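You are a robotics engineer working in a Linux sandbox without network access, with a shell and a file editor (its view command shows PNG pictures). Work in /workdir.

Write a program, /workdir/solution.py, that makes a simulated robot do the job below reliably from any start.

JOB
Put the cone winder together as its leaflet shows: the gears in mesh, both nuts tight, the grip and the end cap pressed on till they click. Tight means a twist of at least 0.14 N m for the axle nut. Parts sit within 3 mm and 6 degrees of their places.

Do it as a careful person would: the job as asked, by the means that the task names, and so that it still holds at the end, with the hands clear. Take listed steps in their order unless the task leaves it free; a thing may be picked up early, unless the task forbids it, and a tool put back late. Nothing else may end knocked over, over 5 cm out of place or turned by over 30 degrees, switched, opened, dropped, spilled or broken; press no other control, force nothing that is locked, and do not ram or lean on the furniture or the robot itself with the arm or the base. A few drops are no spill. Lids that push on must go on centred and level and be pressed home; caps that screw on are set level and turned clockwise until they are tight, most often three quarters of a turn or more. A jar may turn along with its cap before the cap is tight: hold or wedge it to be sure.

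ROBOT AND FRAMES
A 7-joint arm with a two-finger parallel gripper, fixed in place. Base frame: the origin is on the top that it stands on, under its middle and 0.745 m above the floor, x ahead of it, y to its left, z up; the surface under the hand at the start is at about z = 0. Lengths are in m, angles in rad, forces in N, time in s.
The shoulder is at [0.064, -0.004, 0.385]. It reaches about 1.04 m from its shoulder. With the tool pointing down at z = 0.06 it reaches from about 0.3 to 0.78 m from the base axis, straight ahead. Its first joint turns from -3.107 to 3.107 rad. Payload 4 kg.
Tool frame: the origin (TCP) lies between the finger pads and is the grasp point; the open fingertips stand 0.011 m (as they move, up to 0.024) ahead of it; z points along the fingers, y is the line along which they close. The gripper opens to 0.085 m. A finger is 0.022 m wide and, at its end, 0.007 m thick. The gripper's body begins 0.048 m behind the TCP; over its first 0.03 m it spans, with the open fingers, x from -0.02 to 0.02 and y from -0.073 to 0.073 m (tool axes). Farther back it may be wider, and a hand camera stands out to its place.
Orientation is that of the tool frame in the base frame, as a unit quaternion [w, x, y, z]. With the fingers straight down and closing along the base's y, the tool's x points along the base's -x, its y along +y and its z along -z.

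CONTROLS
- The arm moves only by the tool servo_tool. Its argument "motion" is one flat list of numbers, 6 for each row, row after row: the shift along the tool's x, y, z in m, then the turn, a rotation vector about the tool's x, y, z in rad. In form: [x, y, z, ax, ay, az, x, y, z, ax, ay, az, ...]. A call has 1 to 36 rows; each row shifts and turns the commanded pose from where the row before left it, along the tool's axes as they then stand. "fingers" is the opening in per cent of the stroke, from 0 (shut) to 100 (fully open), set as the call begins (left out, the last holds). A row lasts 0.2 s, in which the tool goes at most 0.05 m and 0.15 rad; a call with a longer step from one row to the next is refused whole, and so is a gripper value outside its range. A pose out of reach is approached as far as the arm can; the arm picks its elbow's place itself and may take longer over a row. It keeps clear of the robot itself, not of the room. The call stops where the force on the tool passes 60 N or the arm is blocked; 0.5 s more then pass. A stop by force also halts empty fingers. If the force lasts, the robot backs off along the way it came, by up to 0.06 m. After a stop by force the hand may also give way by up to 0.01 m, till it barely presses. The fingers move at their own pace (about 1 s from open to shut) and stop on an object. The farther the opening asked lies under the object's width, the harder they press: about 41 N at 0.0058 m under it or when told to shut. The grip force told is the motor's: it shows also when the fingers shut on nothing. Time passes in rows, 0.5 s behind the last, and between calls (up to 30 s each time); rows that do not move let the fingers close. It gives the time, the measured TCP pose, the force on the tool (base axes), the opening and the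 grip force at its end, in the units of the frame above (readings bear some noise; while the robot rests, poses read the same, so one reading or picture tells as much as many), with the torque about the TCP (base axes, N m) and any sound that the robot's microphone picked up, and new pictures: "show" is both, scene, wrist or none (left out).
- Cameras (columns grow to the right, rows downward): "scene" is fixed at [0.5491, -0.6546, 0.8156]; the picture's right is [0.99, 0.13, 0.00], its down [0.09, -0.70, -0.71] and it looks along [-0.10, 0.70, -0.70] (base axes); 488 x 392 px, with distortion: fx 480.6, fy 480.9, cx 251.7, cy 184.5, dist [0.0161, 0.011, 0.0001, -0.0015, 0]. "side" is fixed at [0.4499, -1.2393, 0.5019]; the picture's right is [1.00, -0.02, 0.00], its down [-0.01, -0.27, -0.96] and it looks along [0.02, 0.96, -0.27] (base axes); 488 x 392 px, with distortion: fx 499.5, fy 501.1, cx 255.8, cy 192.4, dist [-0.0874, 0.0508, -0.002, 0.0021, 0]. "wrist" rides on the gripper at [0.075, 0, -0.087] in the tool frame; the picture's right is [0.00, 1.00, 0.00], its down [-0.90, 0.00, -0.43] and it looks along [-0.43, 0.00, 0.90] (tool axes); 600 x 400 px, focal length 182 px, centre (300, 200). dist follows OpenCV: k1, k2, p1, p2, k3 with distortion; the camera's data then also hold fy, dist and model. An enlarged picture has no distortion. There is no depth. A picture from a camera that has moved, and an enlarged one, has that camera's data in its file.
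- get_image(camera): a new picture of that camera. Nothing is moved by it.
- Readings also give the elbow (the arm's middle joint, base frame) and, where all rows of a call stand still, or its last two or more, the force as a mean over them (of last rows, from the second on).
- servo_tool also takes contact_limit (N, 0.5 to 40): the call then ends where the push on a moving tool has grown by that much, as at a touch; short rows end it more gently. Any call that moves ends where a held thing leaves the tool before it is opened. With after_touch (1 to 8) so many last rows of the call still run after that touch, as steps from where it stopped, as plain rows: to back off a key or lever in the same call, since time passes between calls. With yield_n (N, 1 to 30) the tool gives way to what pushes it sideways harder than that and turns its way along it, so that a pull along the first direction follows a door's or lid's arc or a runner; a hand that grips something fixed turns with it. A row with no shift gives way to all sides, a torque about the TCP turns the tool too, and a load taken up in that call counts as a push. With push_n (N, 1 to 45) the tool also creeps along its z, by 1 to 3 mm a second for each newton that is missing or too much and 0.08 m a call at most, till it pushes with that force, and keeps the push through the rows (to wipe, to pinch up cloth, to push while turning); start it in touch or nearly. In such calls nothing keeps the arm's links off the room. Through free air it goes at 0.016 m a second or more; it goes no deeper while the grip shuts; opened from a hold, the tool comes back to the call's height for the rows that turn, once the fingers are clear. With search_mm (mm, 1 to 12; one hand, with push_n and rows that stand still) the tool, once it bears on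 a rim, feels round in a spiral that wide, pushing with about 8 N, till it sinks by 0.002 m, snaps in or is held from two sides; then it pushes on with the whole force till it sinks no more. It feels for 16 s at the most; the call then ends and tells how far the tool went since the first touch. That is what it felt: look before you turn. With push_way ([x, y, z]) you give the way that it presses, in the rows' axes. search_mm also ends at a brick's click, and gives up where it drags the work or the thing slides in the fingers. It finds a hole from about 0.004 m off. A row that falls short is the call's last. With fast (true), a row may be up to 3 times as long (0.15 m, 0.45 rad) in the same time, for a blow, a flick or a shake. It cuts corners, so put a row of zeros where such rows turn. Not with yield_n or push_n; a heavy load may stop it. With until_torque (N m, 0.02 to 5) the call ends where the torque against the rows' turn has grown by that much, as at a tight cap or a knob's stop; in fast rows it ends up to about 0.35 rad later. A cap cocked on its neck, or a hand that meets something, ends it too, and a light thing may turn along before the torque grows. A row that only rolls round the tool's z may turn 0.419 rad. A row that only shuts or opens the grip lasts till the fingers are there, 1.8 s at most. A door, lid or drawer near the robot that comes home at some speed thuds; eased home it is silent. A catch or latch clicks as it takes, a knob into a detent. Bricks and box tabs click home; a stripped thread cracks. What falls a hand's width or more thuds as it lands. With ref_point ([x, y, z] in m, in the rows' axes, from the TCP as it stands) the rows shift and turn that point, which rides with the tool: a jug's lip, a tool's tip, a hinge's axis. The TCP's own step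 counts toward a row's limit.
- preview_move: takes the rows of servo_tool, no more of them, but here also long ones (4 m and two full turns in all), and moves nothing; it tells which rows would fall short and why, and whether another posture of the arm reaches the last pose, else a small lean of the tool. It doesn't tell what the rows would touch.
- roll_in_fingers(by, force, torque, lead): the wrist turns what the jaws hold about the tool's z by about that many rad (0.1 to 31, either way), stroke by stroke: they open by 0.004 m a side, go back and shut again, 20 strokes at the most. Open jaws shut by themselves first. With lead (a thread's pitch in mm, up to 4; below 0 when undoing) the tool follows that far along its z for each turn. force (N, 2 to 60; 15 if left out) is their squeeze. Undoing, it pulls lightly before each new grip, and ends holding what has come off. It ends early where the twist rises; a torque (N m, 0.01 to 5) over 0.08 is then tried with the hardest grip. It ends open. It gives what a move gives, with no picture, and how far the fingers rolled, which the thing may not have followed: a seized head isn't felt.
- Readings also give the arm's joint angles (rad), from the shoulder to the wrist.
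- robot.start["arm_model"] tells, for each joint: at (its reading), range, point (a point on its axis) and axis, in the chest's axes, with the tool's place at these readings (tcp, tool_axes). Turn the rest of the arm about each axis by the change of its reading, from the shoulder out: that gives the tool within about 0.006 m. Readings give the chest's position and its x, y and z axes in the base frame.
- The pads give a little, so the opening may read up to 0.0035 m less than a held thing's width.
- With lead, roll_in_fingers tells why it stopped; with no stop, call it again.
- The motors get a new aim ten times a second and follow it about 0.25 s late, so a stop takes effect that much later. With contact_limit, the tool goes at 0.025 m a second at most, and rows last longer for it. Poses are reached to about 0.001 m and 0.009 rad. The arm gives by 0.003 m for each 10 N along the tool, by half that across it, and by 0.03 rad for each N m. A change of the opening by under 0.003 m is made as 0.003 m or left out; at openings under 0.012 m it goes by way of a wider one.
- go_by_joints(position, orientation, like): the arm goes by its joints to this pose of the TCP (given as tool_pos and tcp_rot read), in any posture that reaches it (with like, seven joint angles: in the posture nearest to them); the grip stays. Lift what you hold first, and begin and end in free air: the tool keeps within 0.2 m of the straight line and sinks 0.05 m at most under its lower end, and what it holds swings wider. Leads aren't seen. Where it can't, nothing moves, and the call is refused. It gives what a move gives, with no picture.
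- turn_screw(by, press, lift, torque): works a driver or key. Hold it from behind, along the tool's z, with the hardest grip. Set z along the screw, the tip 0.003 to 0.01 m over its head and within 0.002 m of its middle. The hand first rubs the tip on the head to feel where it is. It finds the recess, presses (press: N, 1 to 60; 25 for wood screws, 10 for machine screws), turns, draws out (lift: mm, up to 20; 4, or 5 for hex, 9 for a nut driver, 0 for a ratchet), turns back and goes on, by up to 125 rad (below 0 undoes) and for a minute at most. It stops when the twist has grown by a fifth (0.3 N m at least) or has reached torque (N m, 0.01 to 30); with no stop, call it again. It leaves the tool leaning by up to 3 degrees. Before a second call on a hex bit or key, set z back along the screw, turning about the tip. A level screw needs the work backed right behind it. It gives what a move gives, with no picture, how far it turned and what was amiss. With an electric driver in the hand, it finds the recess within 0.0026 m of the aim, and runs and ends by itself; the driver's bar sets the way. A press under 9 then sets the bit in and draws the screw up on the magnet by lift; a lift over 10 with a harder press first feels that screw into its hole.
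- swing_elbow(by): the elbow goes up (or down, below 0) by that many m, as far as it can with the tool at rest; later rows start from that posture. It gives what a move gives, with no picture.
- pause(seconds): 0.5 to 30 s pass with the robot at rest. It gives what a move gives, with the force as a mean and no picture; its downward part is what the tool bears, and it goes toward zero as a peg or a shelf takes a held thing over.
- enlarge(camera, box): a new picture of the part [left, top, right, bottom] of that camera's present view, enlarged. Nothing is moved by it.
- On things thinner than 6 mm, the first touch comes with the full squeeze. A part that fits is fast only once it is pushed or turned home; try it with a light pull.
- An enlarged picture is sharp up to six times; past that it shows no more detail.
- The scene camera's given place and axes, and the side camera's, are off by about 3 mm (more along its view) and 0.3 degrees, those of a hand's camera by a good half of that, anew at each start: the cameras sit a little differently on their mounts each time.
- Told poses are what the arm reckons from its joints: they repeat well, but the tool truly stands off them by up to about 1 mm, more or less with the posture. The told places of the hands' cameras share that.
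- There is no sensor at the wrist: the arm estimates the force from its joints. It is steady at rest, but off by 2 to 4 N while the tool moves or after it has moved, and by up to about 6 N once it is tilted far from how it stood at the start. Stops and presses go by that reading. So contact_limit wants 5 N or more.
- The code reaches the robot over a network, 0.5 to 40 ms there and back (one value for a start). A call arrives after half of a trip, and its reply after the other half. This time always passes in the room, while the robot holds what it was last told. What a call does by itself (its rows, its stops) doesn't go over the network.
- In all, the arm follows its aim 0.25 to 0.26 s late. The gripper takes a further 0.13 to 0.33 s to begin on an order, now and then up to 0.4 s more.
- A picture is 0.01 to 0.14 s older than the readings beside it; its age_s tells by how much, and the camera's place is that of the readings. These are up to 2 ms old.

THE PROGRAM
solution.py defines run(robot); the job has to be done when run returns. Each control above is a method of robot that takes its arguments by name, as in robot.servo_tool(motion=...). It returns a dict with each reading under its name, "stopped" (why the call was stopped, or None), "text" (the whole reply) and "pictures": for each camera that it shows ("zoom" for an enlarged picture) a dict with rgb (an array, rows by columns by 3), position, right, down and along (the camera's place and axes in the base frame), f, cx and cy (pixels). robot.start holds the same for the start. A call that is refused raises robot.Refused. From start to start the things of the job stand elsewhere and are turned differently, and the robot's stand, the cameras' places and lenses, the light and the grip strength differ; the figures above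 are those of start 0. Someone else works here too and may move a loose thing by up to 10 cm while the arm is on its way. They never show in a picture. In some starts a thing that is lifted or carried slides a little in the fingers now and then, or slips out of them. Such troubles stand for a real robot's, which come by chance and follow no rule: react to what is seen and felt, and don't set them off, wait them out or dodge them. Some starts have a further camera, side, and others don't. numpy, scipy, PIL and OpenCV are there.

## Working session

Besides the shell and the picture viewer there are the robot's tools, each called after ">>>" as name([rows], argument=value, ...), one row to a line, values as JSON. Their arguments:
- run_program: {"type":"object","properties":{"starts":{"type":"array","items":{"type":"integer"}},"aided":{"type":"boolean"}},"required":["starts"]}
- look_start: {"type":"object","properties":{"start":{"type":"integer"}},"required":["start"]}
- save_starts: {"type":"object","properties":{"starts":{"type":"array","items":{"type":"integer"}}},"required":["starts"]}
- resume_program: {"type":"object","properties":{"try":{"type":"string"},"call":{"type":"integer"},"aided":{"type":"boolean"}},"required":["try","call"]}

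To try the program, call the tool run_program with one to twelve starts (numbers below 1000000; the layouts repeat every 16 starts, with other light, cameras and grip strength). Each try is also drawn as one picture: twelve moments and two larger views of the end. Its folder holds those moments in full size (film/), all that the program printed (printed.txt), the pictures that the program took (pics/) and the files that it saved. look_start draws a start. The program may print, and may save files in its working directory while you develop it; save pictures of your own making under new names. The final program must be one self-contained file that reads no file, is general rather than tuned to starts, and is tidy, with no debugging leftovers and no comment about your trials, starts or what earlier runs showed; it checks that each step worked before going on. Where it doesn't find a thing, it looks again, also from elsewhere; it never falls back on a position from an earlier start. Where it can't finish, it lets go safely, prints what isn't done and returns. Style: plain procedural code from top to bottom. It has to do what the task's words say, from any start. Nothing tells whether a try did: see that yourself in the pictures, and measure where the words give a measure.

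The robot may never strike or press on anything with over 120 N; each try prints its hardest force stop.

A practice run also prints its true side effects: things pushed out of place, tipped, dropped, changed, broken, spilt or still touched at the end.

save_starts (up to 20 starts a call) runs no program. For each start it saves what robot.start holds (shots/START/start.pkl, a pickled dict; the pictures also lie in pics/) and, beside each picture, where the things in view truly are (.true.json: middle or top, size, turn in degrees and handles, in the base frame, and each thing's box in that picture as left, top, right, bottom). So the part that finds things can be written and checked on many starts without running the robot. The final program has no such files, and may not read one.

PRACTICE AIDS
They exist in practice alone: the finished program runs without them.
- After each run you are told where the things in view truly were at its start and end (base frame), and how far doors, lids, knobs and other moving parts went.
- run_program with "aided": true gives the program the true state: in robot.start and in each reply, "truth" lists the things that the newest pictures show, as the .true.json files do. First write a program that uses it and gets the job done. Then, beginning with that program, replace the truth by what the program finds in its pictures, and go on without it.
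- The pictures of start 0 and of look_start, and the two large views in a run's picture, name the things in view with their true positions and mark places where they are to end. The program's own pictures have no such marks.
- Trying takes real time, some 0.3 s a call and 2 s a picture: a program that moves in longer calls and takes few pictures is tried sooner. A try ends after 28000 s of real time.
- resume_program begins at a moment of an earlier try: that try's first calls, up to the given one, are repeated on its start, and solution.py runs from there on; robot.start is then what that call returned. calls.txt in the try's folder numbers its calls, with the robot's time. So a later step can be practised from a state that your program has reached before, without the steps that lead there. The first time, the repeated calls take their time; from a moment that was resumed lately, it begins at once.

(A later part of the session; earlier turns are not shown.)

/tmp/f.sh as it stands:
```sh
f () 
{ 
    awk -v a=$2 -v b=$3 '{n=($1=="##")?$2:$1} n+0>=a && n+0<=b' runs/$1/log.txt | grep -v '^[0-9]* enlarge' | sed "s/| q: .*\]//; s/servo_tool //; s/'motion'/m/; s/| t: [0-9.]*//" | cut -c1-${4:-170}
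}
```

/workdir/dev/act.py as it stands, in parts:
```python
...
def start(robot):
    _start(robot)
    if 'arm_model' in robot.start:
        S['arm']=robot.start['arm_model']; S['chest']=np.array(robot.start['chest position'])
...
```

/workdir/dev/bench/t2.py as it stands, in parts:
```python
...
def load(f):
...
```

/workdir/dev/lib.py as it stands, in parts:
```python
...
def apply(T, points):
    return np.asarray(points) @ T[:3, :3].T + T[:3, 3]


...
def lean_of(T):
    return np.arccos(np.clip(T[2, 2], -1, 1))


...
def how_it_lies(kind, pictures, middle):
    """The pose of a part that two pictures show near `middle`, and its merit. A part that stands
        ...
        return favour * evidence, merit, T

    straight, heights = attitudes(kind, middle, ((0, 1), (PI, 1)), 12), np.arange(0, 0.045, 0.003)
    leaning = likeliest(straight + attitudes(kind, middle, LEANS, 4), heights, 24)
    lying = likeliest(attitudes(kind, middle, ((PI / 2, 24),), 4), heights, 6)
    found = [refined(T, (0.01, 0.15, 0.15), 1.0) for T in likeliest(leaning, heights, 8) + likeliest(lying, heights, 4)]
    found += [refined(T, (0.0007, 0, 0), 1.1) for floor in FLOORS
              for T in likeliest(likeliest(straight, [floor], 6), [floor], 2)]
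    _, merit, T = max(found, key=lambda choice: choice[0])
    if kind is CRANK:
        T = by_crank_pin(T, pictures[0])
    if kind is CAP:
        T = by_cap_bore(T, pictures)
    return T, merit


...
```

```bash
cd /workdir && for s in 201 205 206; do echo == $s; grep '^## \(STEP\|DROPPED\)' runs/038_start$s/log.txt | cut -c1-150; done; cat /tmp/t2.py
```

```text
== 201
## DROPPED collar [-143.0, -58.0, 127.0] to ([-167.0, -77.0, 5.0], 180)
## STEP 0 done collar on axle 1 True 58
## DROPPED collar [-119.0, -232.0, 133.0] to None
## STEP 0 done collar on axle 2 True 76
## STEP 0 done collar on axle 3 False 28
## DROPPED crank gear [-168.0, -35.0, 143.0] to None
## STEP 0 done crank gear True 74
## DROPPED idler gear [-269.0, 145.0, 143.0] to ([-342.0, 150.0, 12.0], 180)
## STEP 0 done idler gear True 236
## DROPPED nut [-140.0, -174.0, 132.0] to ([-143.0, -174.0, 7.0], 0)
## STEP 0 done nut on axle 1 True 71
## DROPPED nut [-73.0, -68.0, 132.0] to ([-89.0, -1.0, 59.0], 0)
## STEP 0 done nut on axle 2 True 71
## DROPPED grip [-117.0, -15.0, 135.0] to ([-150.0, -71.0, 21.0], 126)
## STEP 0 done grip True 166
## DROPPED spindle [129.0, -235.0, 137.0] to ([129.0, -236.0, 50.0], 0)
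## STEP 0 done spindle True 61
## DROPPED roller [178.0, -64.0, 133.0] to ([177.0, -64.0, 12.0], 0)
## STEP 0 done roller True 56
## DROPPED end cap [78.0, -52.0, 132.0] to ([77.0, -53.0, 25.0], 0)
## STEP 0 done end cap True 67
## DROPPED yarn guide [103.0, 6.0, 131.0] to ([64.0, -68.0, 26.0], 115)
## STEP 0 done yarn guide True 1766
## STEP 0 done cone False 26
== 205
## STEP 0 done collar on axle 1 False 26
## STEP 0 done collar on axle 2 False 26
## STEP 0 done collar on axle 3 False 26
## DROPPED crank gear [-241.0, 46.0, 143.0] to ([-242.0, 48.0, 18.0], 0)
## STEP 0 done crank gear True 56
## DROPPED idler gear [-193.0, -89.0, 142.0] to ([-193.0, -89.0, 12.0], 0)
## STEP 0 done idler gear True 90
## STEP 0 done nut on axle 1 False 38
## STEP 0 done nut on axle 2 False 39
## DROPPED grip [-145.0, -11.0, 135.0] to ([-186.0, 2.0, 10.0], 85)
## STEP 0 done grip True 160
## DROPPED spindle [236.0, -26.0, 137.0] to ([237.0, -26.0, 50.0], 0)
## STEP 0 done spindle True 62
## DROPPED roller [193.0, 105.0, 133.0] to ([193.0, 107.0, 12.0], 0)
## STEP 0 done roller True 55
## DROPPED end cap [160.0, 129.0, 139.0] to ([-48.0, 114.0, 9.0], 88)
## STEP 0 done end cap True 306
## STEP 0 done yarn guide False 28
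## STEP 0 done cone False 97
== 206
## DROPPED collar [-69.0, -114.0, 133.0] to ([-69.0, -113.0, 5.0], 0)
## STEP 0 done collar on axle 1 True 55
## DROPPED collar [-119.0, -159.0, 133.0] to ([-66.0, -189.0, 5.0], 0)
## STEP 0 done collar on axle 2 True 57
## STEP 0 done collar on axle 3 False 65
## DROPPED crank gear [-155.0, -40.0, 142.0] to ([-278.0, -17.0, 10.0], 163)
## STEP 0 done crank gear True 288
import sys,glob,re,pickle,time
sys.path.insert(0,'/workdir/dev')
from wrap import *
import lib
K={k.name:k for k in KINDS}
def load(f):
    name,pics,mid,st=pickle.load(open(f,'rb'))
    now.board,now.leaflet,now.table=st['board'],st['leaflet'],st['table']; now.held=None
    now.parts=[]
    for n,T,fitted,on in st['parts']:
        p=part_of(K[n],T,1,on); p.fitted=fitted; now.parts.append(p)
    tr=[t for t in st['truth'] or [] if NAMES.get(t['name']) is K[name]]
    t=min(tr,key=lambda t:norm(t['centre']-mid),default=None)
    return K[name],pics,mid,t
if __name__=='__main__':
  for f in sorted(sum([glob.glob(a) for a in sys.argv[1:]],[])):
    kind,pics,mid,t=load(f); t0=time.time()
    T,m=lib.how_it_lies(kind,pics,mid)
    print(f[-24:],kind.name,'lean %.1f m %.2f'%(np.degrees(lean_of(T)),m),t and (np.round((t['centre']-apply(T,(0,0,kind.height/2)))*1e3,1),t['tilt']),'%.1fs'%(time.time()-t0))
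```

View /workdir/runs/038_start202/dbg_029.jpg

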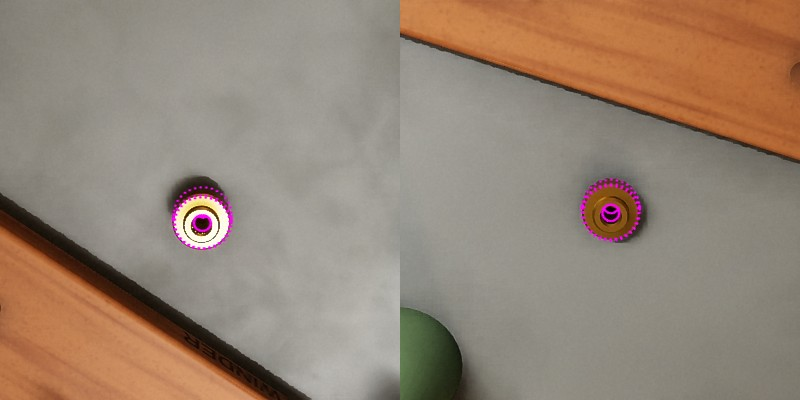

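```bash
cd /workdir && cat > /tmp/t40.py <<'E'
import sys; sys.path.insert(0,'/tmp')
from t2 import *
import inspect as I
src=I.getsource(lib.how_it_lies).replace("    _, merit, T = max(found","    for e,m,T in sorted(found,key=lambda c:-c[0])[:8]: print('  ev %.1f merit %.2f lean %.0f low %.1f'%(e,m,np.degrees(lean_of(T)),1e3*apply(T,kind.model.points)[:,2].min()))\n    _, merit, T = max(found")
exec(src,lib.__dict__)
for f in sys.argv[1:]:
    kind,pics,mid,t=load(f); print(f,kind.name,t and t['tilt']); lib.how_it_lies(kind,pics,mid)
E
python3 /tmp/t40.py runs/038_start202/lie_029.pkl runs/038_start202/lie_035.pkl; ls runs/*/lie_*.pkl | wc -l; for s in 201 205 206; do grep -c how_it runs/038_start$s/log.txt; done; grep '^## ' runs/038_start206/log.txt | sed -n '/DROPPED crank/,$p' | cut -c1-190 | head -40
```

```text
runs/038_start202/lie_029.pkl nut 180
  ev 460.3 merit 1.19 lean 5 low -4.1
  ev 458.3 merit 1.19 lean 5 low -4.0
  ev 456.2 merit 1.19 lean 5 low -4.0
  ev 456.2 merit 1.18 lean 4 low -3.9
  ev 454.6 merit 1.19 lean 4 low -4.0
  ev 454.3 merit 1.19 lean 5 low -4.2
  ev 451.3 merit 1.18 lean 5 low -4.1
  ev 450.1 merit 1.18 lean 4 low -4.0
runs/038_start202/lie_035.pkl nut 180
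  ev 799.1 merit 1.21 lean 1 low 49.9
  ev 767.4 merit 1.20 lean 13 low 48.5
  ev 762.2 merit 1.21 lean 19 low 47.6
  ev 736.9 merit 1.15 lean 6 low 48.0
  ev 732.0 merit 1.15 lean 4 low 48.4
  ev 730.5 merit 1.17 lean 11 low 47.6
  ev 716.2 merit 1.14 lean 16 low 47.7
  ev 652.6 merit 1.11 lean 21 low 44.3
879
183
17
11
## DROPPED crank gear [-155.0, -40.0, 142.0] to ([-278.0, -17.0, 10.0], 163)
## 252 458 how_it_lies crank gear [2] [308.9, 91.4, 37.4] -> ('T[322.4, 106.9, 27.1] yaw 139.7 lean 166.8', 1.5392) low -17.1 TRUE-d [0.5, -0.1, -0.6] yaw 140.0 tilt 166 dbg 27
## 252 458 inspect crank gear [315.9, 98.4, 20.0] -> None no
## 263 510 how_it_lies crank gear [2] [317.2, 96.1, 27.7] -> ('T[324.3, 104.8, 15.2] yaw 3.9 lean 13.4', 1.3548) low 2.7 TRUE-d [4.8, -3.6, -23.7] yaw 140.0 tilt 166 dbg 28
## 263 510 inspect crank gear [346.9, 119.5, 20.0] -> None added
## 263 510 find crank gear -> crank gear T[324.3, 104.8, 12.5] yaw 3.9 lean 13.4
## 268 547 measure_loose crank gear -> True T[323.7, 103.7, 12.5] yaw -29.4 lean 13.4 TRUE-d [5.3, -2.5, -21.0] yaw 140.0 tilt 166 dbg 29
## 272 558 go_over [36] crank gear -> T[326.0, 111.2, 52.9] yaw -173.9 lean 162.6
## 276 565 mislay crank gear -> None
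## 277 566 pick_up crank gear [1] -> False
## 292 593 how_it_lies crank gear [2] [316.4, 91.7, 49.1] -> ('T[325.5, 105.2, 15.5] yaw -17.9 lean 14.1', 1.2163) low 2.3 TRUE-d [3.8, -5.0, -24.0] yaw 141.0 tilt 166 dbg 30
## 292 593 inspect crank gear [305.5, 97.2, 20.0] -> None added
## 292 593 find crank gear -> crank gear T[325.5, 105.2, 13.2] yaw -17.9 lean 14.1
## 297 627 measure_loose crank gear -> True T[325.2, 104.8, 13.2] yaw -29.1 lean 14.1 TRUE-d [4.2, -4.5, -21.7] yaw 141.0 tilt 166 dbg 31
## 301 637 go_over [53] crank gear -> T[320.2, 112.5, 49.8] yaw -173.0 lean 165.9
## 305 643 mislay crank gear -> None
## 306 645 pick_up crank gear [1] -> False
## 321 672 how_it_lies crank gear [2] [316.7, 91.5, 50.8] -> ('T[325.4, 104.0, 14.3] yaw 5.1 lean 16.7', 0.9695) low -1.3 TRUE-d [4.1, -4.5, -22.5] yaw 141.0 tilt 166 dbg 32
## 321 672 inspect crank gear [305.6, 98.5, 20.0] -> None added
## 321 672 find crank gear -> crank gear T[325.4, 104.0, 15.6] yaw 5.1 lean 16.7
## 326 705 measure_loose crank gear -> True T[325.7, 104.8, 15.6] yaw -61.8 lean 16.7 TRUE-d [3.8, -5.3, -23.8] yaw 141.0 tilt 166 dbg 33
## 330 716 go_over [60] crank gear -> T[320.5, 114.3, 51.7] yaw -96.6 lean 163.3
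## 334 722 mislay crank gear -> None
## 335 723 pick_up crank gear [1] -> False
## 335 723 make_room crank gear -> None
## 350 750 how_it_lies crank gear [2] [316.1, 92.4, 47.2] -> ('T[325.4, 105.2, 15.4] yaw -6.7 lean 14.2', 1.2127) low 2.1 TRUE-d [4.0, -5.0, -23.8] yaw 141.0 tilt 166 dbg 34
## 350 750 inspect crank gear [305.8, 96.9, 20.0] -> None added
## 350 750 find crank gear -> crank gear T[325.4, 105.2, 13.2] yaw -6.7 lean 14.2
## 355 779 measure_loose crank gear -> True T[325.0, 104.4, 13.2] yaw -18.0 lean 14.2 TRUE-d [4.3, -4.2, -21.7] yaw 141.0 tilt 166 dbg 35
## 359 791 go_over [43] crank gear -> T[320.1, 112.3, 49.8] yaw 162.0 lean 165.8
## 363 797 mislay crank gear -> None
## 364 798 pick_up crank gear [1] -> False
## 379 826 how_it_lies crank gear [2] [316.2, 91.8, 47.9] -> ('T[323.6, 108.1, 36.0] yaw -118.6 lean 180.0', 0.7616) low -0.0 TRUE-d [3.4, -4.1, -9.0] yaw 141.0 tilt 166 dbg 36
## 379 826 inspect crank gear [305.5, 97.3, 20.0] -> None no
## 390 875 how_it_lies crank gear [2] [311.3, 90.1, 44.4] -> ('T[325.5, 105.2, 15.6] yaw 4.7 lean 14.2', 1.3449) low 2.3 TRUE-d [3.8, -4.9, -24.0] yaw 141.0 tilt 166 dbg 37
## 390 875 inspect crank gear [322.2, 87.7, 20.0] -> None added
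## 390 875 find crank gear -> crank gear T[325.5, 105.2, 13.2] yaw 4.7 lean 14.2
## 395 911 measure_loose crank gear -> True T[325.2, 104.3, 13.2] yaw 39.4 lean 14.2 TRUE-d [4.1, -4.0, -21.7] yaw 141.0 tilt 166 dbg 38
## 399 922 go_over [25] crank gear -> T[320.3, 112.1, 49.8] yaw -140.6 lean 165.8
## 403 928 mislay crank gear -> None
```

```bash
cd /workdir && grep '^## ' runs/038_start205/log.txt | sed -n '/STEP 0 done yarn/,$p' | cut -c1-200 | head -40; cat runs/038_start205/printed.txt | tail -5
```

```text
## STEP 0 done yarn guide False 28
## 956 2162 find cone -> cone T[549.5, 80.2, 0.0] yaw -0.0 lean 0.0
## 961 2169 measure_loose cone -> True T[548.7, 80.6, 0.0] yaw -0.0 lean 0.0 TRUE-d [0.3, 0.4, -0.1] yaw 131.0 tilt 0 dbg 126
## 964 2174 go_over [655] cone -> T[548.7, 80.6, 103.8] yaw -168.0 lean 180.0
## 968 2180 measure_held -> True score 0.86 grasp [-0.3, 0.4, 104.4] d [-0.4, 0.1, -0.0] [-0.0, 0.0, -0.0] TRUE-d [0.8, 0.2, -0.2] yaw 131.0 tilt 0 dbg 127
## 969 2181 pick_up cone [60] -> True
## 971 2185 mislay cone -> None
## LOST 971 cone T[396.6, 288.9, 260.0] yaw -138.1 lean 179.7 board [11.6, -31.0, 260.0]
## 984 2205 how_it_lies cone [2] [368.3, 110.5, 13.8] -> ('T[450.9, 127.2, 23.7] yaw -168.8 lean 96.1', 1.449) low -1.5 TRUE-d [-0.1, 0.5, 0.1] yaw 100.0 tilt 98 dbg 128
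## 984 2205 inspect cone [381.3, 116.2, 20.0] -> None added
## 984 2205 find cone -> cone T[450.9, 127.2, 25.2] yaw -168.8 lean 96.1
## 989 2222 measure_loose cone -> True T[452.8, 128.0, 25.2] yaw -168.8 lean 96.1 TRUE-d [-2.0, -0.3, -1.4] yaw 100.0 tilt 98 dbg 129
## 992 2226 go_over [7] cone -> T[377.3, 113.0, 33.7] yaw -168.8 lean 165.7
## 996 2231 measure_held -> True score 0.44 grasp [74.9, 0.1, -10.6] d [-1.5, 0.1, 0.5] [-1.7, -0.4, -0.0] TRUE-d [-0.5, 0.6, -1.6] yaw 100.0 tilt 98 dbg 130
## 997 2233 pick_up cone [60] -> True
## 998 2233 measure_held -> True score 0.56 grasp [74.1, 0.2, -10.4] d [-0.8, 0.1, 0.2] [2.2, 1.9, -0.0] TRUE-d [0.6, 0.1, -0.5] yaw 100.0 tilt 98 dbg 131
## 1002 2240 go_over [353] cone -> T[528.6, 51.5, 42.0] yaw -131.8 lean 157.9
## 1004 2240 measure_held -> True score 0.85 grasp [74.2, 0.1, -11.4] d [0.2, -0.0, -0.9] [-0.3, -0.0, -0.0] TRUE-d [-0.4, -0.3, 0.1] yaw 138.0 tilt 90 dbg 132
## 1009 2248 mislay cone -> None
## 1009 2248 set_down -> None
## 1021 2269 how_it_lies cone [2] [527.6, 44.7, 20.4] -> ('T[575.7, 106.6, 24.9] yaw -130.6 lean 97.6', 1.4645) low -0.2 TRUE-d [-0.1, -0.0, 0.3] yaw 138.0 tilt 98 dbg 133
## 1021 2269 inspect cone [524.4, 39.8, 20.0] -> None added
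## 1021 2269 find cone -> cone T[575.7, 106.6, 25.2] yaw -130.6 lean 97.6
## 1027 2292 measure_loose cone -> True T[575.9, 106.4, 25.2] yaw -130.6 lean 97.6 TRUE-d [-0.4, 0.1, 0.1] yaw 138.0 tilt 98 dbg 134
## 1030 2299 go_over [24] cone -> T[516.6, 37.1, 29.9] yaw 49.4 lean 148.5
## 1034 2304 measure_held -> True score 0.79 grasp [-75.4, 0.4, 51.7] d [0.2, 0.4, 0.4] [-0.9, 0.3, -0.0] TRUE-d [-0.3, 0.0, -0.7] yaw 138.0 tilt 97 dbg 135
## 1035 2306 pick_up cone [60] -> True
## 1036 2306 measure_held -> True score 0.77 grasp [-75.4, 0.1, 51.8] d [-0.0, -0.2, 0.1] [-0.0, -0.0, -0.0] TRUE-d [-0.3, 0.4, -0.3] yaw 138.0 tilt 97 dbg 136
## 1041 2320 go_over [197] cone -> None
## 1045 2328 go_over [197] cone -> None
## 1049 2337 go_over [197] cone -> None
## 1053 2345 go_over [197] cone -> None
## STEP 0 done cone False 97
## 1054 2345 measure_held -> True score 0.81 grasp [-75.4, 0.2, 52.1] d [-0.0, 0.0, 0.3] [0.4, 0.1, -0.0] TRUE-d [-0.1, 0.4, 0.2] yaw 20.0 tilt 39 dbg 137
## 1058 2354 go_over [197] cone -> None
## 1063 2364 go_over [197] cone -> None
## 1068 2374 go_over [197] cone -> None
## 1073 2384 go_over [197] cone -> None
crank 56; idler 90; grip 160; spind 62; rolle 55; end c 306; Stopped: there is no room to put the cone down. Not done: cone.
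calls 1078 sim 2404.5 real 2687
```

```bash
cd /workdir && . /tmp/f.sh; f 038_start205 1030 1056 330
```

```text
1030 preview_move {m: 1} every row is in reach
## 1030 2299 go_over [24] cone -> T[516.6, 37.1, 29.9] yaw 49.4 lean 148.5
1031 {m: 4} t: 2299.9 | p: [0.5168, 0.0377, 0.0722] | F: [-0.1, -0.8, -0.1] | gap: 0.0459 | grip: 0.1 
1032 {m: 12, 'contact_limit': 10} t: 2302.8 | p: [0.5165, 0.0372, 0.0295] | F: [0.2, -1.2, -0.2] | gap: 0.0456 | grip: 0.1 
1033 {m: 1, 'fingers': 33.14304088294389} t: 2303.9 | p: [0.5166, 0.0371, 0.0295] | F: [0.2, -1.3, -0.1] | gap: 0.0305 | grip: 5.2 
## 1034 2304 measure_held -> True score 0.79 grasp [-75.4, 0.4, 51.7] d [0.2, 0.4, 0.4] [-0.9, 0.3, -0.0] TRUE-d [-0.3, 0.0, -0.7] yaw 138.0 tilt 97 dbg 135
1035 {m: 5} t: 2305.6 | p: [0.5164, 0.0368, 0.0802] | F: [1.1, -0.5, -0.5] | gap: 0.0305 | grip: 5.2 
## 1035 2306 pick_up cone [60] -> True
## 1036 2306 measure_held -> True score 0.77 grasp [-75.4, 0.1, 51.8] d [-0.0, -0.2, 0.1] [-0.0, -0.0, -0.0] TRUE-d [-0.3, 0.4, -0.3] yaw 138.0 tilt 97 dbg 136
1037 {m: 14} t: 2310.8 | p: [0.5164, 0.0374, 0.44] | F: [-0.9, -1.7, -0.7] | gap: 0.0305 | grip: 5.5 
1038 {m: 27} t: 2315.7 | p: [0.5157, 0.1045, 0.4388] | F: [0.7, -0.1, -0.7] | gap: 0.0305 | grip: 5.0  | out of reach, approached as far as the arm can: row 18 (row 18: joint 6, 7 at its end (1 is at the shoulder); short by 0.004 m and 0.105 rad)
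1039 {m: 8} t: 2316.8 | p: [0.5148, 0.1049, 0.4278] | F: [0.3, -0.5, 0.1] | gap: 0.0305 | grip: 4.9  | out of reach, approached as far as the arm can: row 1 (row 1: joint 6, 7 at its end (1 is at the shoulder); short by 0.018 m and 0.087 rad)
1040 {m: 14} t: 2318.6 | p: [0.5119, 0.1044, 0.4235] | F: [0.7, -0.6, -0.2] | gap: 0.0305 | grip: 4.7  | out of reach, approached as far as the arm can: row 1 (row 1: joint 6, 7 at its end (1 is at the shoulder); short by 0.013 m and 0.105 rad)
1041 {m: 9} t: 2320.0 | p: [0.5114, 0.0952, 0.4086] | F: [0.2, -1.0, -0.6] | gap: 0.0305 | grip: 4.9  | out of reach, approached as far as the arm can: row 1 (row 1: joint 6, 7 at its end (1 is at the shoulder); short by 0.009 m and 0.052 rad)
## 1041 2320 go_over [197] cone -> None
1042 {m: 3} t: 2324.0 | p: [0.5103, 0.0949, 0.4115] | F: [0.7, -1.3, -0.4] | gap: 0.0305 | grip: 4.7  | out of reach, approached as far as the arm can: row 1 (row 1: joint 6, 7 at its end (1 is at the shoulder); short by 0.013 m and 0.0 rad)
1043 {m: 9} t: 2325.0 | p: [0.5096, 0.0952, 0.4065] | F: [1.6, -0.8, 0.2] | gap: 0.0305 | grip: 4.7  | out of reach, approached as far as the arm can: row 1 (row 1: joint 6, 7 at its end (1 is at the shoulder); short by 0.017 m and 0.087 rad)
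1044 {m: 13} t: 2326.7 | p: [0.5083, 0.0954, 0.4039] | F: [1.5, -0.3, 0.5] | gap: 0.0305 | grip: 5.0  | out of reach, approached as far as the arm can: row 1 (row 1: joint 6, 7 at its end (1 is at the shoulder); short by 0.015 m and 0.105 rad)
1045 {m: 9} t: 2328.2 | p: [0.5075, 0.0883, 0.3932] | F: [-0.2, 0.3, 0.3] | gap: 0.0305 | grip: 5.4  | out of reach, approached as far as the arm can: row 1 (row 1: joint 6, 7 at its end (1 is at the shoulder); short by 0.012 m and 0.052 rad)
## 1045 2328 go_over [197] cone -> None
1046 {m: 3} t: 2332.8 | p: [0.5071, 0.0877, 0.3961] | F: [0.3, -0.1, 0.0] | gap: 0.0305 | grip: 5.3  | out of reach, approached as far as the arm can: row 1 (row 1: joint 6, 7 at its end (1 is at the shoulder); short by 0.02 m and 0.0 rad)
1047 {m: 8} t: 2333.8 | p: [0.5063, 0.0883, 0.3915] | F: [0.5, -0.2, 0.0] | gap: 0.0305 | grip: 5.0  | out of reach, approached as far as the arm can: row 1 (row 1: joint 6, 7 at its end (1 is at the shoulder); short by 0.019 m and 0.105 rad)
1048 {m: 13} t: 2335.6 | p: [0.5048, 0.0888, 0.3894] | F: [0.1, 0.5, -0.4] | gap: 0.0305 | grip: 5.2  | out of reach, approached as far as the arm can: row 1 (row 1: joint 6, 7 at its end (1 is at the shoulder); short by 0.014 m and 0.105 rad)
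1049 {m: 8} t: 2337.1 | p: [0.5031, 0.0817, 0.3795] | F: [-0.2, 0.7, -0.7] | gap: 0.0305 | grip: 5.1  | out of reach, approached as far as the arm can: row 1 (row 1: joint 6, 7 at its end (1 is at the shoulder); short by 0.016 m and 0.07 rad)
## 1049 2337 go_over [197] cone -> None
1050 {m: 4} t: 2340.8 | p: [0.5031, 0.0818, 0.3825] | F: [-0.9, -0.2, -0.8] | gap: 0.0305 | grip: 5.2  | out of reach, approached as far as the arm can: row 1 (row 1: joint 6, 7 at its end (1 is at the shoulder); short by 0.017 m and 0.0 rad)
1051 {m: 8} t: 2341.8 | p: [0.5023, 0.0823, 0.3793] | F: [-0.7, 0.0, 0.0] | gap: 0.0305 | grip: 5.5  | out of reach, approached as far as the arm can: row 1 (row 1: joint 6, 7 at its end (1 is at the shoulder); short by 0.019 m and 0.105 rad)
1052 {m: 12} t: 2343.8 | p: [0.4999, 0.0821, 0.3766] | F: [0.0, 0.5, -0.4] | gap: 0.0305 | grip: 5.1  | out of reach, approached as far as the arm can: row 1 (row 1: joint 6, 7 at its end (1 is at the shoulder); short by 0.014 m and 0.105 rad)
1053 {m: 8} t: 2345.4 | p: [0.4996, 0.076, 0.3692] | F: [-0.4, -0.5, 0.3] | gap: 0.0305 | grip: 5.4  | out of reach, approached as far as the arm can: row 1 (row 1: joint 6, 7 at its end (1 is at the shoulder); short by 0.016 m and 0.07 rad)
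## 1053 2345 go_over [197] cone -> None
## 1054 2345 measure_held -> True score 0.81 grasp [-75.4, 0.2, 52.1] d [-0.0, 0.0, 0.3] [0.4, 0.1, -0.0] TRUE-d [-0.1, 0.4, 0.2] yaw 20.0 tilt 39 dbg 137
1055 {m: 4} t: 2350.1 | p: [0.4997, 0.0761, 0.3701] | F: [-0.2, -0.8, -0.3] | gap: 0.0305 | grip: 4.9  | out of reach, approached as far as the arm can: row 1 (row 1: joint 6, 7 at its end (1 is at the shoulder); short by 0.022 m and 0.0 rad)
1056 {m: 8} t: 2351.1 | p: [0.4997, 0.0761, 0.37] | F: [-0.3, -0.8, -0.3] | gap: 0.0305 | grip: 5.4  | out of reach, approached as far as the arm can: row 1 (row 1: joint 6, 7 at its end (1 is at the shoulder); short by 0.021 m and 0.105 rad)
```

View /workdir/runs/038_start205/film.png

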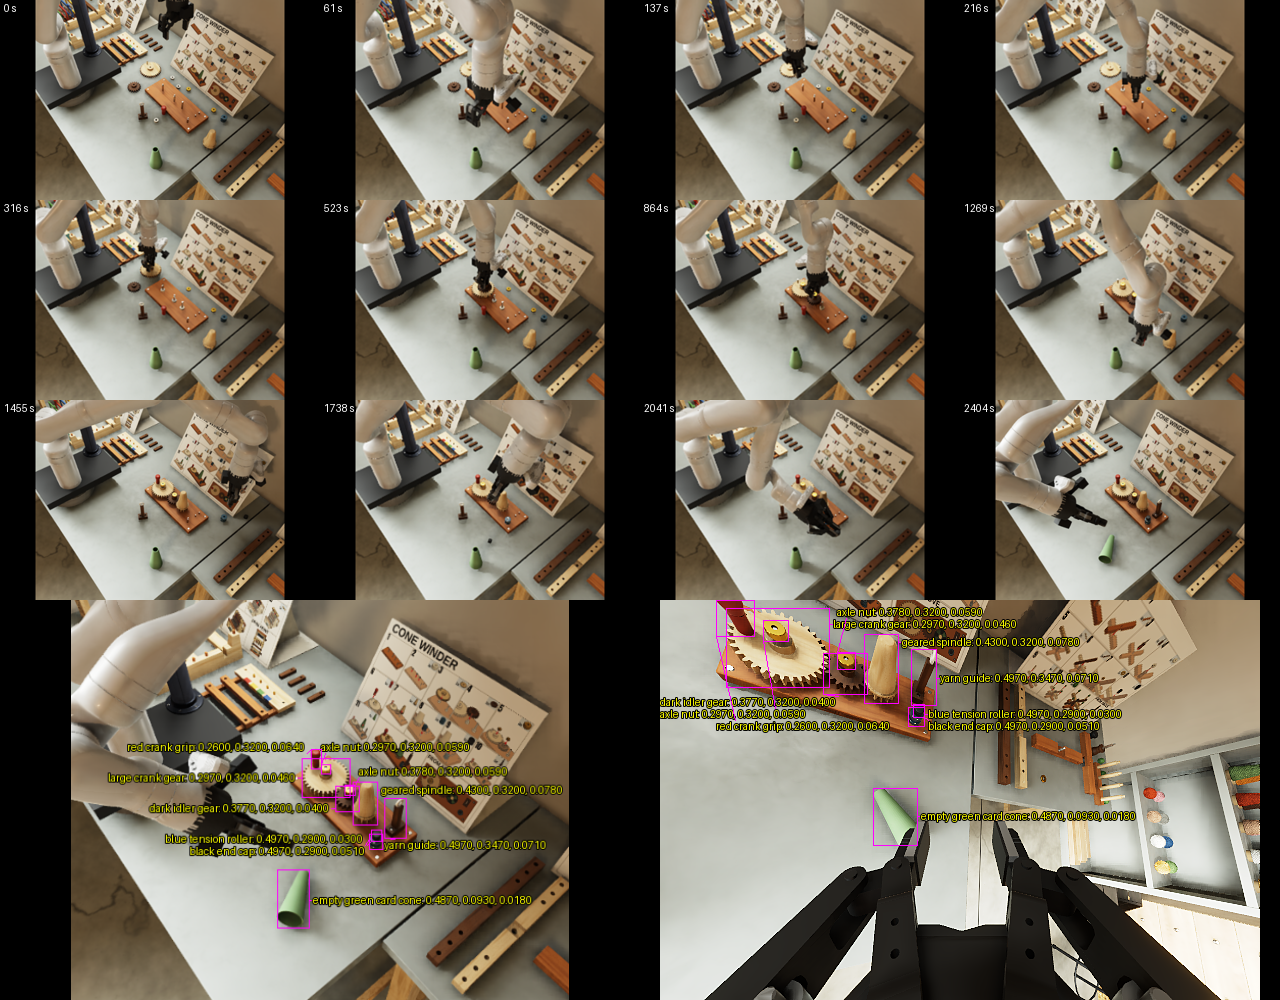

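```bash
cd /workdir && awk '($1>=1027 && $1<=1046) || /REFUSED/' runs/038_start205/log.txt | tail -32 | cut -c1-420; cat dev/wrap.py; grep -h REFUSED runs/03[0-8]*/log.txt | cut -c1-140 | sed 's/^[0-9]* //' | sort | uniq -c | sort -rn | head
```

```text
REFUSED go_by_joints {} it found no way there; nothing moved
1039 servo_tool {'motion': 8} t: 2316.8 | p: [0.5148, 0.1049, 0.4278] | F: [0.3, -0.5, 0.1] | gap: 0.0305 | grip: 4.9 | q: [0.499, 0.735, 1.421, 1.806, -1.395, 2.042, -3.061] | out of reach, approached as far as the arm can: row 1 (row 1: joint 6, 7 at its end (1 is at the shoulder); short by 0.018 m and 0.087 rad)
REFUSED go_by_joints {} it found no way there; nothing moved
1040 servo_tool {'motion': 14} t: 2318.6 | p: [0.5119, 0.1044, 0.4235] | F: [0.7, -0.6, -0.2] | gap: 0.0305 | grip: 4.7 | q: [0.51, 0.749, 1.447, 1.824, -1.395, 2.051, -3.051] | out of reach, approached as far as the arm can: row 1 (row 1: joint 6, 7 at its end (1 is at the shoulder); short by 0.013 m and 0.105 rad)
REFUSED go_by_joints {} it found no way there; nothing moved
1041 servo_tool {'motion': 9} t: 2320.0 | p: [0.5114, 0.0952, 0.4086] | F: [0.2, -1.0, -0.6] | gap: 0.0305 | grip: 4.9 | q: [0.525, 0.789, 1.508, 1.861, -1.4, 2.053, -3.061] | out of reach, approached as far as the arm can: row 1 (row 1: joint 6, 7 at its end (1 is at the shoulder); short by 0.009 m and 0.052 rad)
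1042 servo_tool {'motion': 3} t: 2324.0 | p: [0.5103, 0.0949, 0.4115] | F: [0.7, -1.3, -0.4] | gap: 0.0305 | grip: 4.7 | q: [0.532, 0.78, 1.515, 1.859, -1.395, 2.051, -3.061] | out of reach, approached as far as the arm can: row 1 (row 1: joint 6, 7 at its end (1 is at the shoulder); short by 0.013 m and 0.0 rad)
REFUSED go_by_joints {} it found no way there; nothing moved
1043 servo_tool {'motion': 9} t: 2325.0 | p: [0.5096, 0.0952, 0.4065] | F: [1.6, -0.8, 0.2] | gap: 0.0305 | grip: 4.7 | q: [0.524, 0.789, 1.504, 1.869, -1.398, 2.051, -3.063] | out of reach, approached as far as the arm can: row 1 (row 1: joint 6, 7 at its end (1 is at the shoulder); short by 0.017 m and 0.087 rad)
REFUSED go_by_joints {} it found no way there; nothing moved
1044 servo_tool {'motion': 13} t: 2326.7 | p: [0.5083, 0.0954, 0.4039] | F: [1.5, -0.3, 0.5] | gap: 0.0305 | grip: 5.0 | q: [0.532, 0.789, 1.511, 1.881, -1.393, 2.04, -3.063] | out of reach, approached as far as the arm can: row 1 (row 1: joint 6, 7 at its end (1 is at the shoulder); short by 0.015 m and 0.105 rad)
REFUSED go_by_joints {} it found no way there; nothing moved
1045 servo_tool {'motion': 9} t: 2328.2 | p: [0.5075, 0.0883, 0.3932] | F: [-0.2, 0.3, 0.3] | gap: 0.0305 | grip: 5.4 | q: [0.541, 0.824, 1.555, 1.909, -1.401, 2.049, -3.063] | out of reach, approached as far as the arm can: row 1 (row 1: joint 6, 7 at its end (1 is at the shoulder); short by 0.012 m and 0.052 rad)
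1046 servo_tool {'motion': 3} t: 2332.8 | p: [0.5071, 0.0877, 0.3961] | F: [0.3, -0.1, 0.0] | gap: 0.0305 | grip: 5.3 | q: [0.541, 0.817, 1.56, 1.906, -1.396, 2.051, -3.067] | out of reach, approached as far as the arm can: row 1 (row 1: joint 6, 7 at its end (1 is at the shoulder); short by 0.02 m and 0.0 rad)
REFUSED go_by_joints {} it found no way there; nothing moved
REFUSED go_by_joints {} it found no way there; nothing moved
REFUSED go_by_joints {} it found no way there; nothing moved
REFUSED go_by_joints {} it found no way there; nothing moved
REFUSED go_by_joints {} it found no way there; nothing moved
REFUSED go_by_joints {} it found no way there; nothing moved
REFUSED go_by_joints {} it found no way there; nothing moved
REFUSED go_by_joints {} it found no way there; nothing moved
REFUSED go_by_joints {} it found no way there; nothing moved
REFUSED go_by_joints {} it found no way there; nothing moved
REFUSED go_by_joints {} it found no way there; nothing moved
REFUSED go_by_joints {} it found no way there; nothing moved
REFUSED go_by_joints {} it found no way there; nothing moved
REFUSED go_by_joints {} it found no way there; nothing moved
REFUSED go_by_joints {} it found no way there; nothing moved
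REFUSED go_by_joints {} it found no way there; nothing moved
REFUSED go_by_joints {} it found no way there; nothing moved
REFUSED go_by_joints {} it found no way there; nothing moved
import numpy as np, pickle, time, cv2, lib
from lib import *
from PIL import Image
NAMES={'white spacer collar':COLLAR,'large crank gear':CRANK,'dark idler gear':IDLER,'geared spindle':SPINDLE,'empty green card cone':CONE,'yarn guide':GUIDE,'blue tension roller':ROLLER,'axle nut':NUT,'red crank grip':GRIP,'black end cap':CAP}
def log(*a):
    with open('log.txt','a') as f: print(*a,file=f)
class Logged:
    def __init__(s,robot): s.r=robot; s.start=robot.start; s.Refused=robot.Refused; s.n=0; s.truth=robot.start.get('truth'); s.all=list(s.truth or [])
    def __getattr__(s,name):
        def call(**kw):
            show={k:(v if k not in('motion','position','orientation','like','box') else len(v)//6 if k=='motion' else '') for k,v in kw.items() if k not in('position','orientation','like','box')}
            try: r=getattr(s.r,name)(**kw)
            except s.Refused as e: log('REFUSED',name,show,e); raise
            s.n+=1
            if r.get('truth') is not None: s.truth=r['truth']
            skip=('chest','elbow','joints','tcp_rot','mean force','moment')
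            log(s.n,name,show,'' if name in('enlarge','get_image') else ' | '.join(l for l in r['text'].split('\n') if not l.startswith(skip)).replace('wrist_force','F').replace('finger_','').replace('gripper_force','grip').replace('joint angles','q').replace('tool_pos','p').replace('clock','t'))
            return r
        return call
def draw(pic,items,k=1):
    im=cv2.resize(pic.rgb,None,fx=k,fy=k,interpolation=cv2.INTER_CUBIC)
    for model,T,covers in items:
        for u in outline(model,T,pic,covers).uv: cv2.circle(im,tuple(int(round(v)) for v in ((u+.5)*k-.5)*8),5,(255,0,255),-1,cv2.LINE_AA,3)
    return im
count=[0]
def dump(im):
    count[0]+=1; Image.fromarray(im).save(f"dbg_{count[0]:03d}.jpg",quality=90); return count[0]
     58 REFUSED go_by_joints {} it found no way there; nothing moved
```

```bash
cd /workdir && grep -n -A5 '^1035 servo' runs/038_start205/log.txt | cut -c1-300;  grep -A2 '^1037 servo' runs/038_start205/log.txt | cut -c1-300; grep -c REFUSED runs/0[23]*/log.txt | grep -v ':0'; for d in $(grep -l REFUSED runs/03*/log.txt | head -12); do echo $d; grep -B1 -A1 -m2 REFUSED $d | cut -c1-260; done; grep -n '^ *1038\|^ *1037' runs/038_start205/calls.txt | cut -c1-300; python3 - <<'E'
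import pickle,glob
s=pickle.load(open(glob.glob('/workdir/shots/*/start.pkl')[0],'rb'))
print(s['arm_model']['range'])
E
```

```text
1390:1035 servo_tool {'motion': 5} t: 2305.6 | p: [0.5164, 0.0368, 0.0802] | F: [1.1, -0.5, -0.5] | gap: 0.0305 | grip: 5.2 | q: [-0.684, 1.009, -0.627, 2.128, -0.054, -0.098, -1.855]
1391-## 1035 2306 pick_up cone [60] -> True
1392-1036 enlarge {'camera': 'wrist'} 
1393-## 1036 2306 measure_held -> True score 0.77 grasp [-75.4, 0.1, 51.8] d [-0.0, -0.2, 0.1] [-0.0, -0.0, -0.0] TRUE-d [-0.3, 0.4, -0.3] yaw 138.0 tilt 97 dbg 136
1394-1037 servo_tool {'motion': 14} t: 2310.8 | p: [0.5164, 0.0374, 0.44] | F: [-0.9, -1.7, -0.7] | gap: 0.0305 | grip: 5.5 | q: [-1.002, 0.264, -0.956, 1.712, -0.278, 0.963, -2.058]
1395-REFUSED go_by_joints {} it found no way there; nothing moved
1037 servo_tool {'motion': 14} t: 2310.8 | p: [0.5164, 0.0374, 0.44] | F: [-0.9, -1.7, -0.7] | gap: 0.0305 | grip: 5.5 | q: [-1.002, 0.264, -0.956, 1.712, -0.278, 0.963, -2.058]
REFUSED go_by_joints {} it found no way there; nothing moved
1038 servo_tool {'motion': 27} t: 2315.7 | p: [0.5157, 0.1045, 0.4388] | F: [0.7, -0.1, -0.7] | gap: 0.0305 | grip: 5.0 | q: [0.503, 0.723, 1.433, 1.778, -1.391, 2.054, -3.056] | out of reach, approached as far as the arm can: row 18 (row 18: joint 6, 7 at its end (1 is at the shoulder); short by 0.
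runs/029_start141/log.txt:11
runs/030_start144/log.txt:1
runs/030_start146/log.txt:1
runs/031_start150/log.txt:1
runs/031_start157/log.txt:16
runs/032_start173/log.txt:1
runs/036_start182/log.txt:4
runs/038_start199/log.txt:4
runs/038_start201/log.txt:1
runs/038_start205/log.txt:29
runs/030_start144/log.txt
315 servo_tool {'motion': 7} t: 606.1 | p: [0.4087, -0.1387, 0.2395] | F: [2.7, -1.6, -1.3] | gap: 0.0351 | grip: 26.0 | q: [-0.445, 0.744, -0.005, 1.48, -0.07, 1.463, -0.11]
REFUSED go_by_joints {} it found no way there; nothing moved
316 servo_tool {'motion': 24} t: 611.4 | p: [0.2426, 0.083, 0.2391] | F: [1.9, -2.1, -2.6] | gap: 0.0351 | grip: 25.3 | q: [-1.239, 1.121, -0.922, 2.229, -0.068, 0.934, 2.264]
runs/030_start146/log.txt
510 enlarge {'camera': 'wrist'} 
REFUSED go_by_joints {} it found no way there; nothing moved
511 servo_tool {'motion': 25} t: 1311.5 | p: [0.0568, 0.4293, 0.3204] | F: [1.1, 1.8, 0.0] | gap: 0.0543 | grip: 0.1 | q: [1.11, 0.452, -0.672, 1.676, 0.307, 1.117, 1.012]
runs/031_start150/log.txt
298 enlarge {'camera': 'wrist'} 
REFUSED go_by_joints {} it found no way there; nothing moved
299 servo_tool {'motion': 26} t: 457.7 | p: [0.0817, 0.3755, 0.3198] | F: [-0.1, 0.4, -1.2] | gap: 0.034 | grip: 0.0 | q: [1.018, 0.325, -0.639, 1.84, 0.223, 1.049, 1.073]
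runs/031_start157/log.txt
93 enlarge {'camera': 'wrist'} 
REFUSED go_by_joints {} it found no way there; nothing moved
94 servo_tool {'motion': 10} t: 148.8 | p: [0.0671, 0.4119, 0.32] | F: [0.2, -1.1, 0.5] | gap: 0.032 | grip: 0.1 | q: [1.367, 0.349, -0.25, 1.738, 0.099, 1.07, -1.4]
--
97 enlarge {'camera': 'wrist'} 
REFUSED go_by_joints {} it found no way there; nothing moved
98 servo_tool {'motion': 25} t: 155.4 | p: [-0.0447, 0.3984, 0.3198] | F: [1.3, -0.3, 0.2] | gap: 0.032 | grip: 0.0 | q: [1.175, 0.506, -0.963, 1.726, 0.456, 1.15, 0.855]
runs/032_start173/log.txt
177 enlarge {'camera': 'wrist'} 
REFUSED go_by_joints {} it found no way there; nothing moved
178 servo_tool {'motion': 26} t: 298.5 | p: [0.0873, 0.3789, 0.32] | F: [1.8, -1.2, -1.1] | gap: 0.04 | grip: 0.2 | q: [1.0, 0.333, -0.644, 1.829, 0.227, 1.052, 1.068]
runs/036_start182/log.txt
290 servo_tool {'motion': 7} t: 816.8 | p: [0.1036, 0.4463, 0.3205] | F: [0.0, 0.2, 0.4] | gap: 0.0328 | grip: 0.0 | q: [1.515, 0.7, -0.009, 1.201, 0.075, 1.641, 0.147]
REFUSED go_by_joints {} it found no way there; nothing moved
291 servo_tool {'motion': 5} t: 818.7 | p: [0.1008, 0.3967, 0.3202] | F: [-0.1, 1.2, 0.9] | gap: 0.0328 | grip: 0.1 | q: [1.367, 0.312, -0.126, 1.778, 0.044, 1.056, -0.035]
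--
297 enlarge {'camera': 'wrist'} 
REFUSED go_by_joints {} it found no way there; nothing moved
298 servo_tool {'motion': 25} t: 831.2 | p: [0.0498, 0.4399, 0.3199] | F: [0.6, -0.1, 0.5] | gap: 0.0328 | grip: 0.1 | q: [1.107, 0.497, -0.728, 1.634, 0.354, 1.15, 0.972]
runs/038_start199/log.txt
72 enlarge {'camera': 'wrist'} 
REFUSED go_by_joints {} it found no way there; nothing moved
73 servo_tool {'motion': 25} t: 146.6 | p: [-0.0016, 0.244, 0.3203] | F: [-0.4, 0.5, -0.9] | gap: 0.0316 | grip: 0.0 | q: [1.278, 0.031, -0.564, 2.14, 0.038, 1.019, 0.288] | out of reach, approached as far as the arm can: row 19 (row 19: the arm would meet the
--
76 enlarge {'camera': 'wrist'} 
REFUSED go_by_joints {} it found no way there; nothing moved
77 servo_tool {'motion': 25} t: 152.9 | p: [-0.0147, 0.2435, 0.3196] | F: [0.6, 0.0, 0.5] | gap: 0.0316 | grip: 0.1 | q: [1.651, 0.11, -0.152, 2.066, -0.052, 1.124, 0.956] | out of reach, approached as far as the arm can: row 10 (row 10: the arm would meet the
runs/038_start201/log.txt
1496 enlarge {'camera': 'wrist'} 
REFUSED go_by_joints {} it found no way there; nothing moved
1497 servo_tool {'motion': 25} t: 4492.9 | p: [-0.0504, 0.4739, 0.3201] | F: [0.1, 0.1, 2.1] | gap: 0.0331 | grip: 0.1 | q: [1.363, 0.602, -0.73, 1.473, 0.415, 1.225, 0.948]
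runs/038_start205/log.txt
148 enlarge {'camera': 'wrist'} 
REFUSED go_by_joints {} it found no way there; nothing moved
149 servo_tool {'motion': 26} t: 266.9 | p: [0.1008, 0.3917, 0.32] | F: [1.4, -1.9, 1.5] | gap: 0.04 | grip: 0.0 | q: [0.967, 0.374, -0.668, 1.785, 0.262, 1.075, 1.042]
--
384 go_by_joints {} t: 1071.5 | p: [0.2127, 0.3106, 0.175] | F: [1.0, -2.6, 0.2] | gap: 0.0347 | grip: 0.0 | q: [1.679, 0.595, 0.321, 2.08, 0.339, 0.677, -1.381]
REFUSED go_by_joints {} it found no way there; nothing moved
385 servo_tool {'motion': 6} t: 1074.5 | p: [0.1728, 0.3274, 0.2001] | F: [0.9, -1.5, 0.0] | gap: 0.0347 | grip: 0.1 | q: [2.541, 0.906, 1.124, 2.175, -0.176, 0.578, -1.55]
1037:1037 2310.8 s servo_tool
1038:1038 2315.7 s servo_tool
[[-3.05433, 3.05433], [-2.19911, 2.19911], [-3.05433, 3.05433], [0.03491, 2.53073], [-3.05433, 3.05433], [-2.04204, 2.04204], [-3.05433, 3.05433]]
```

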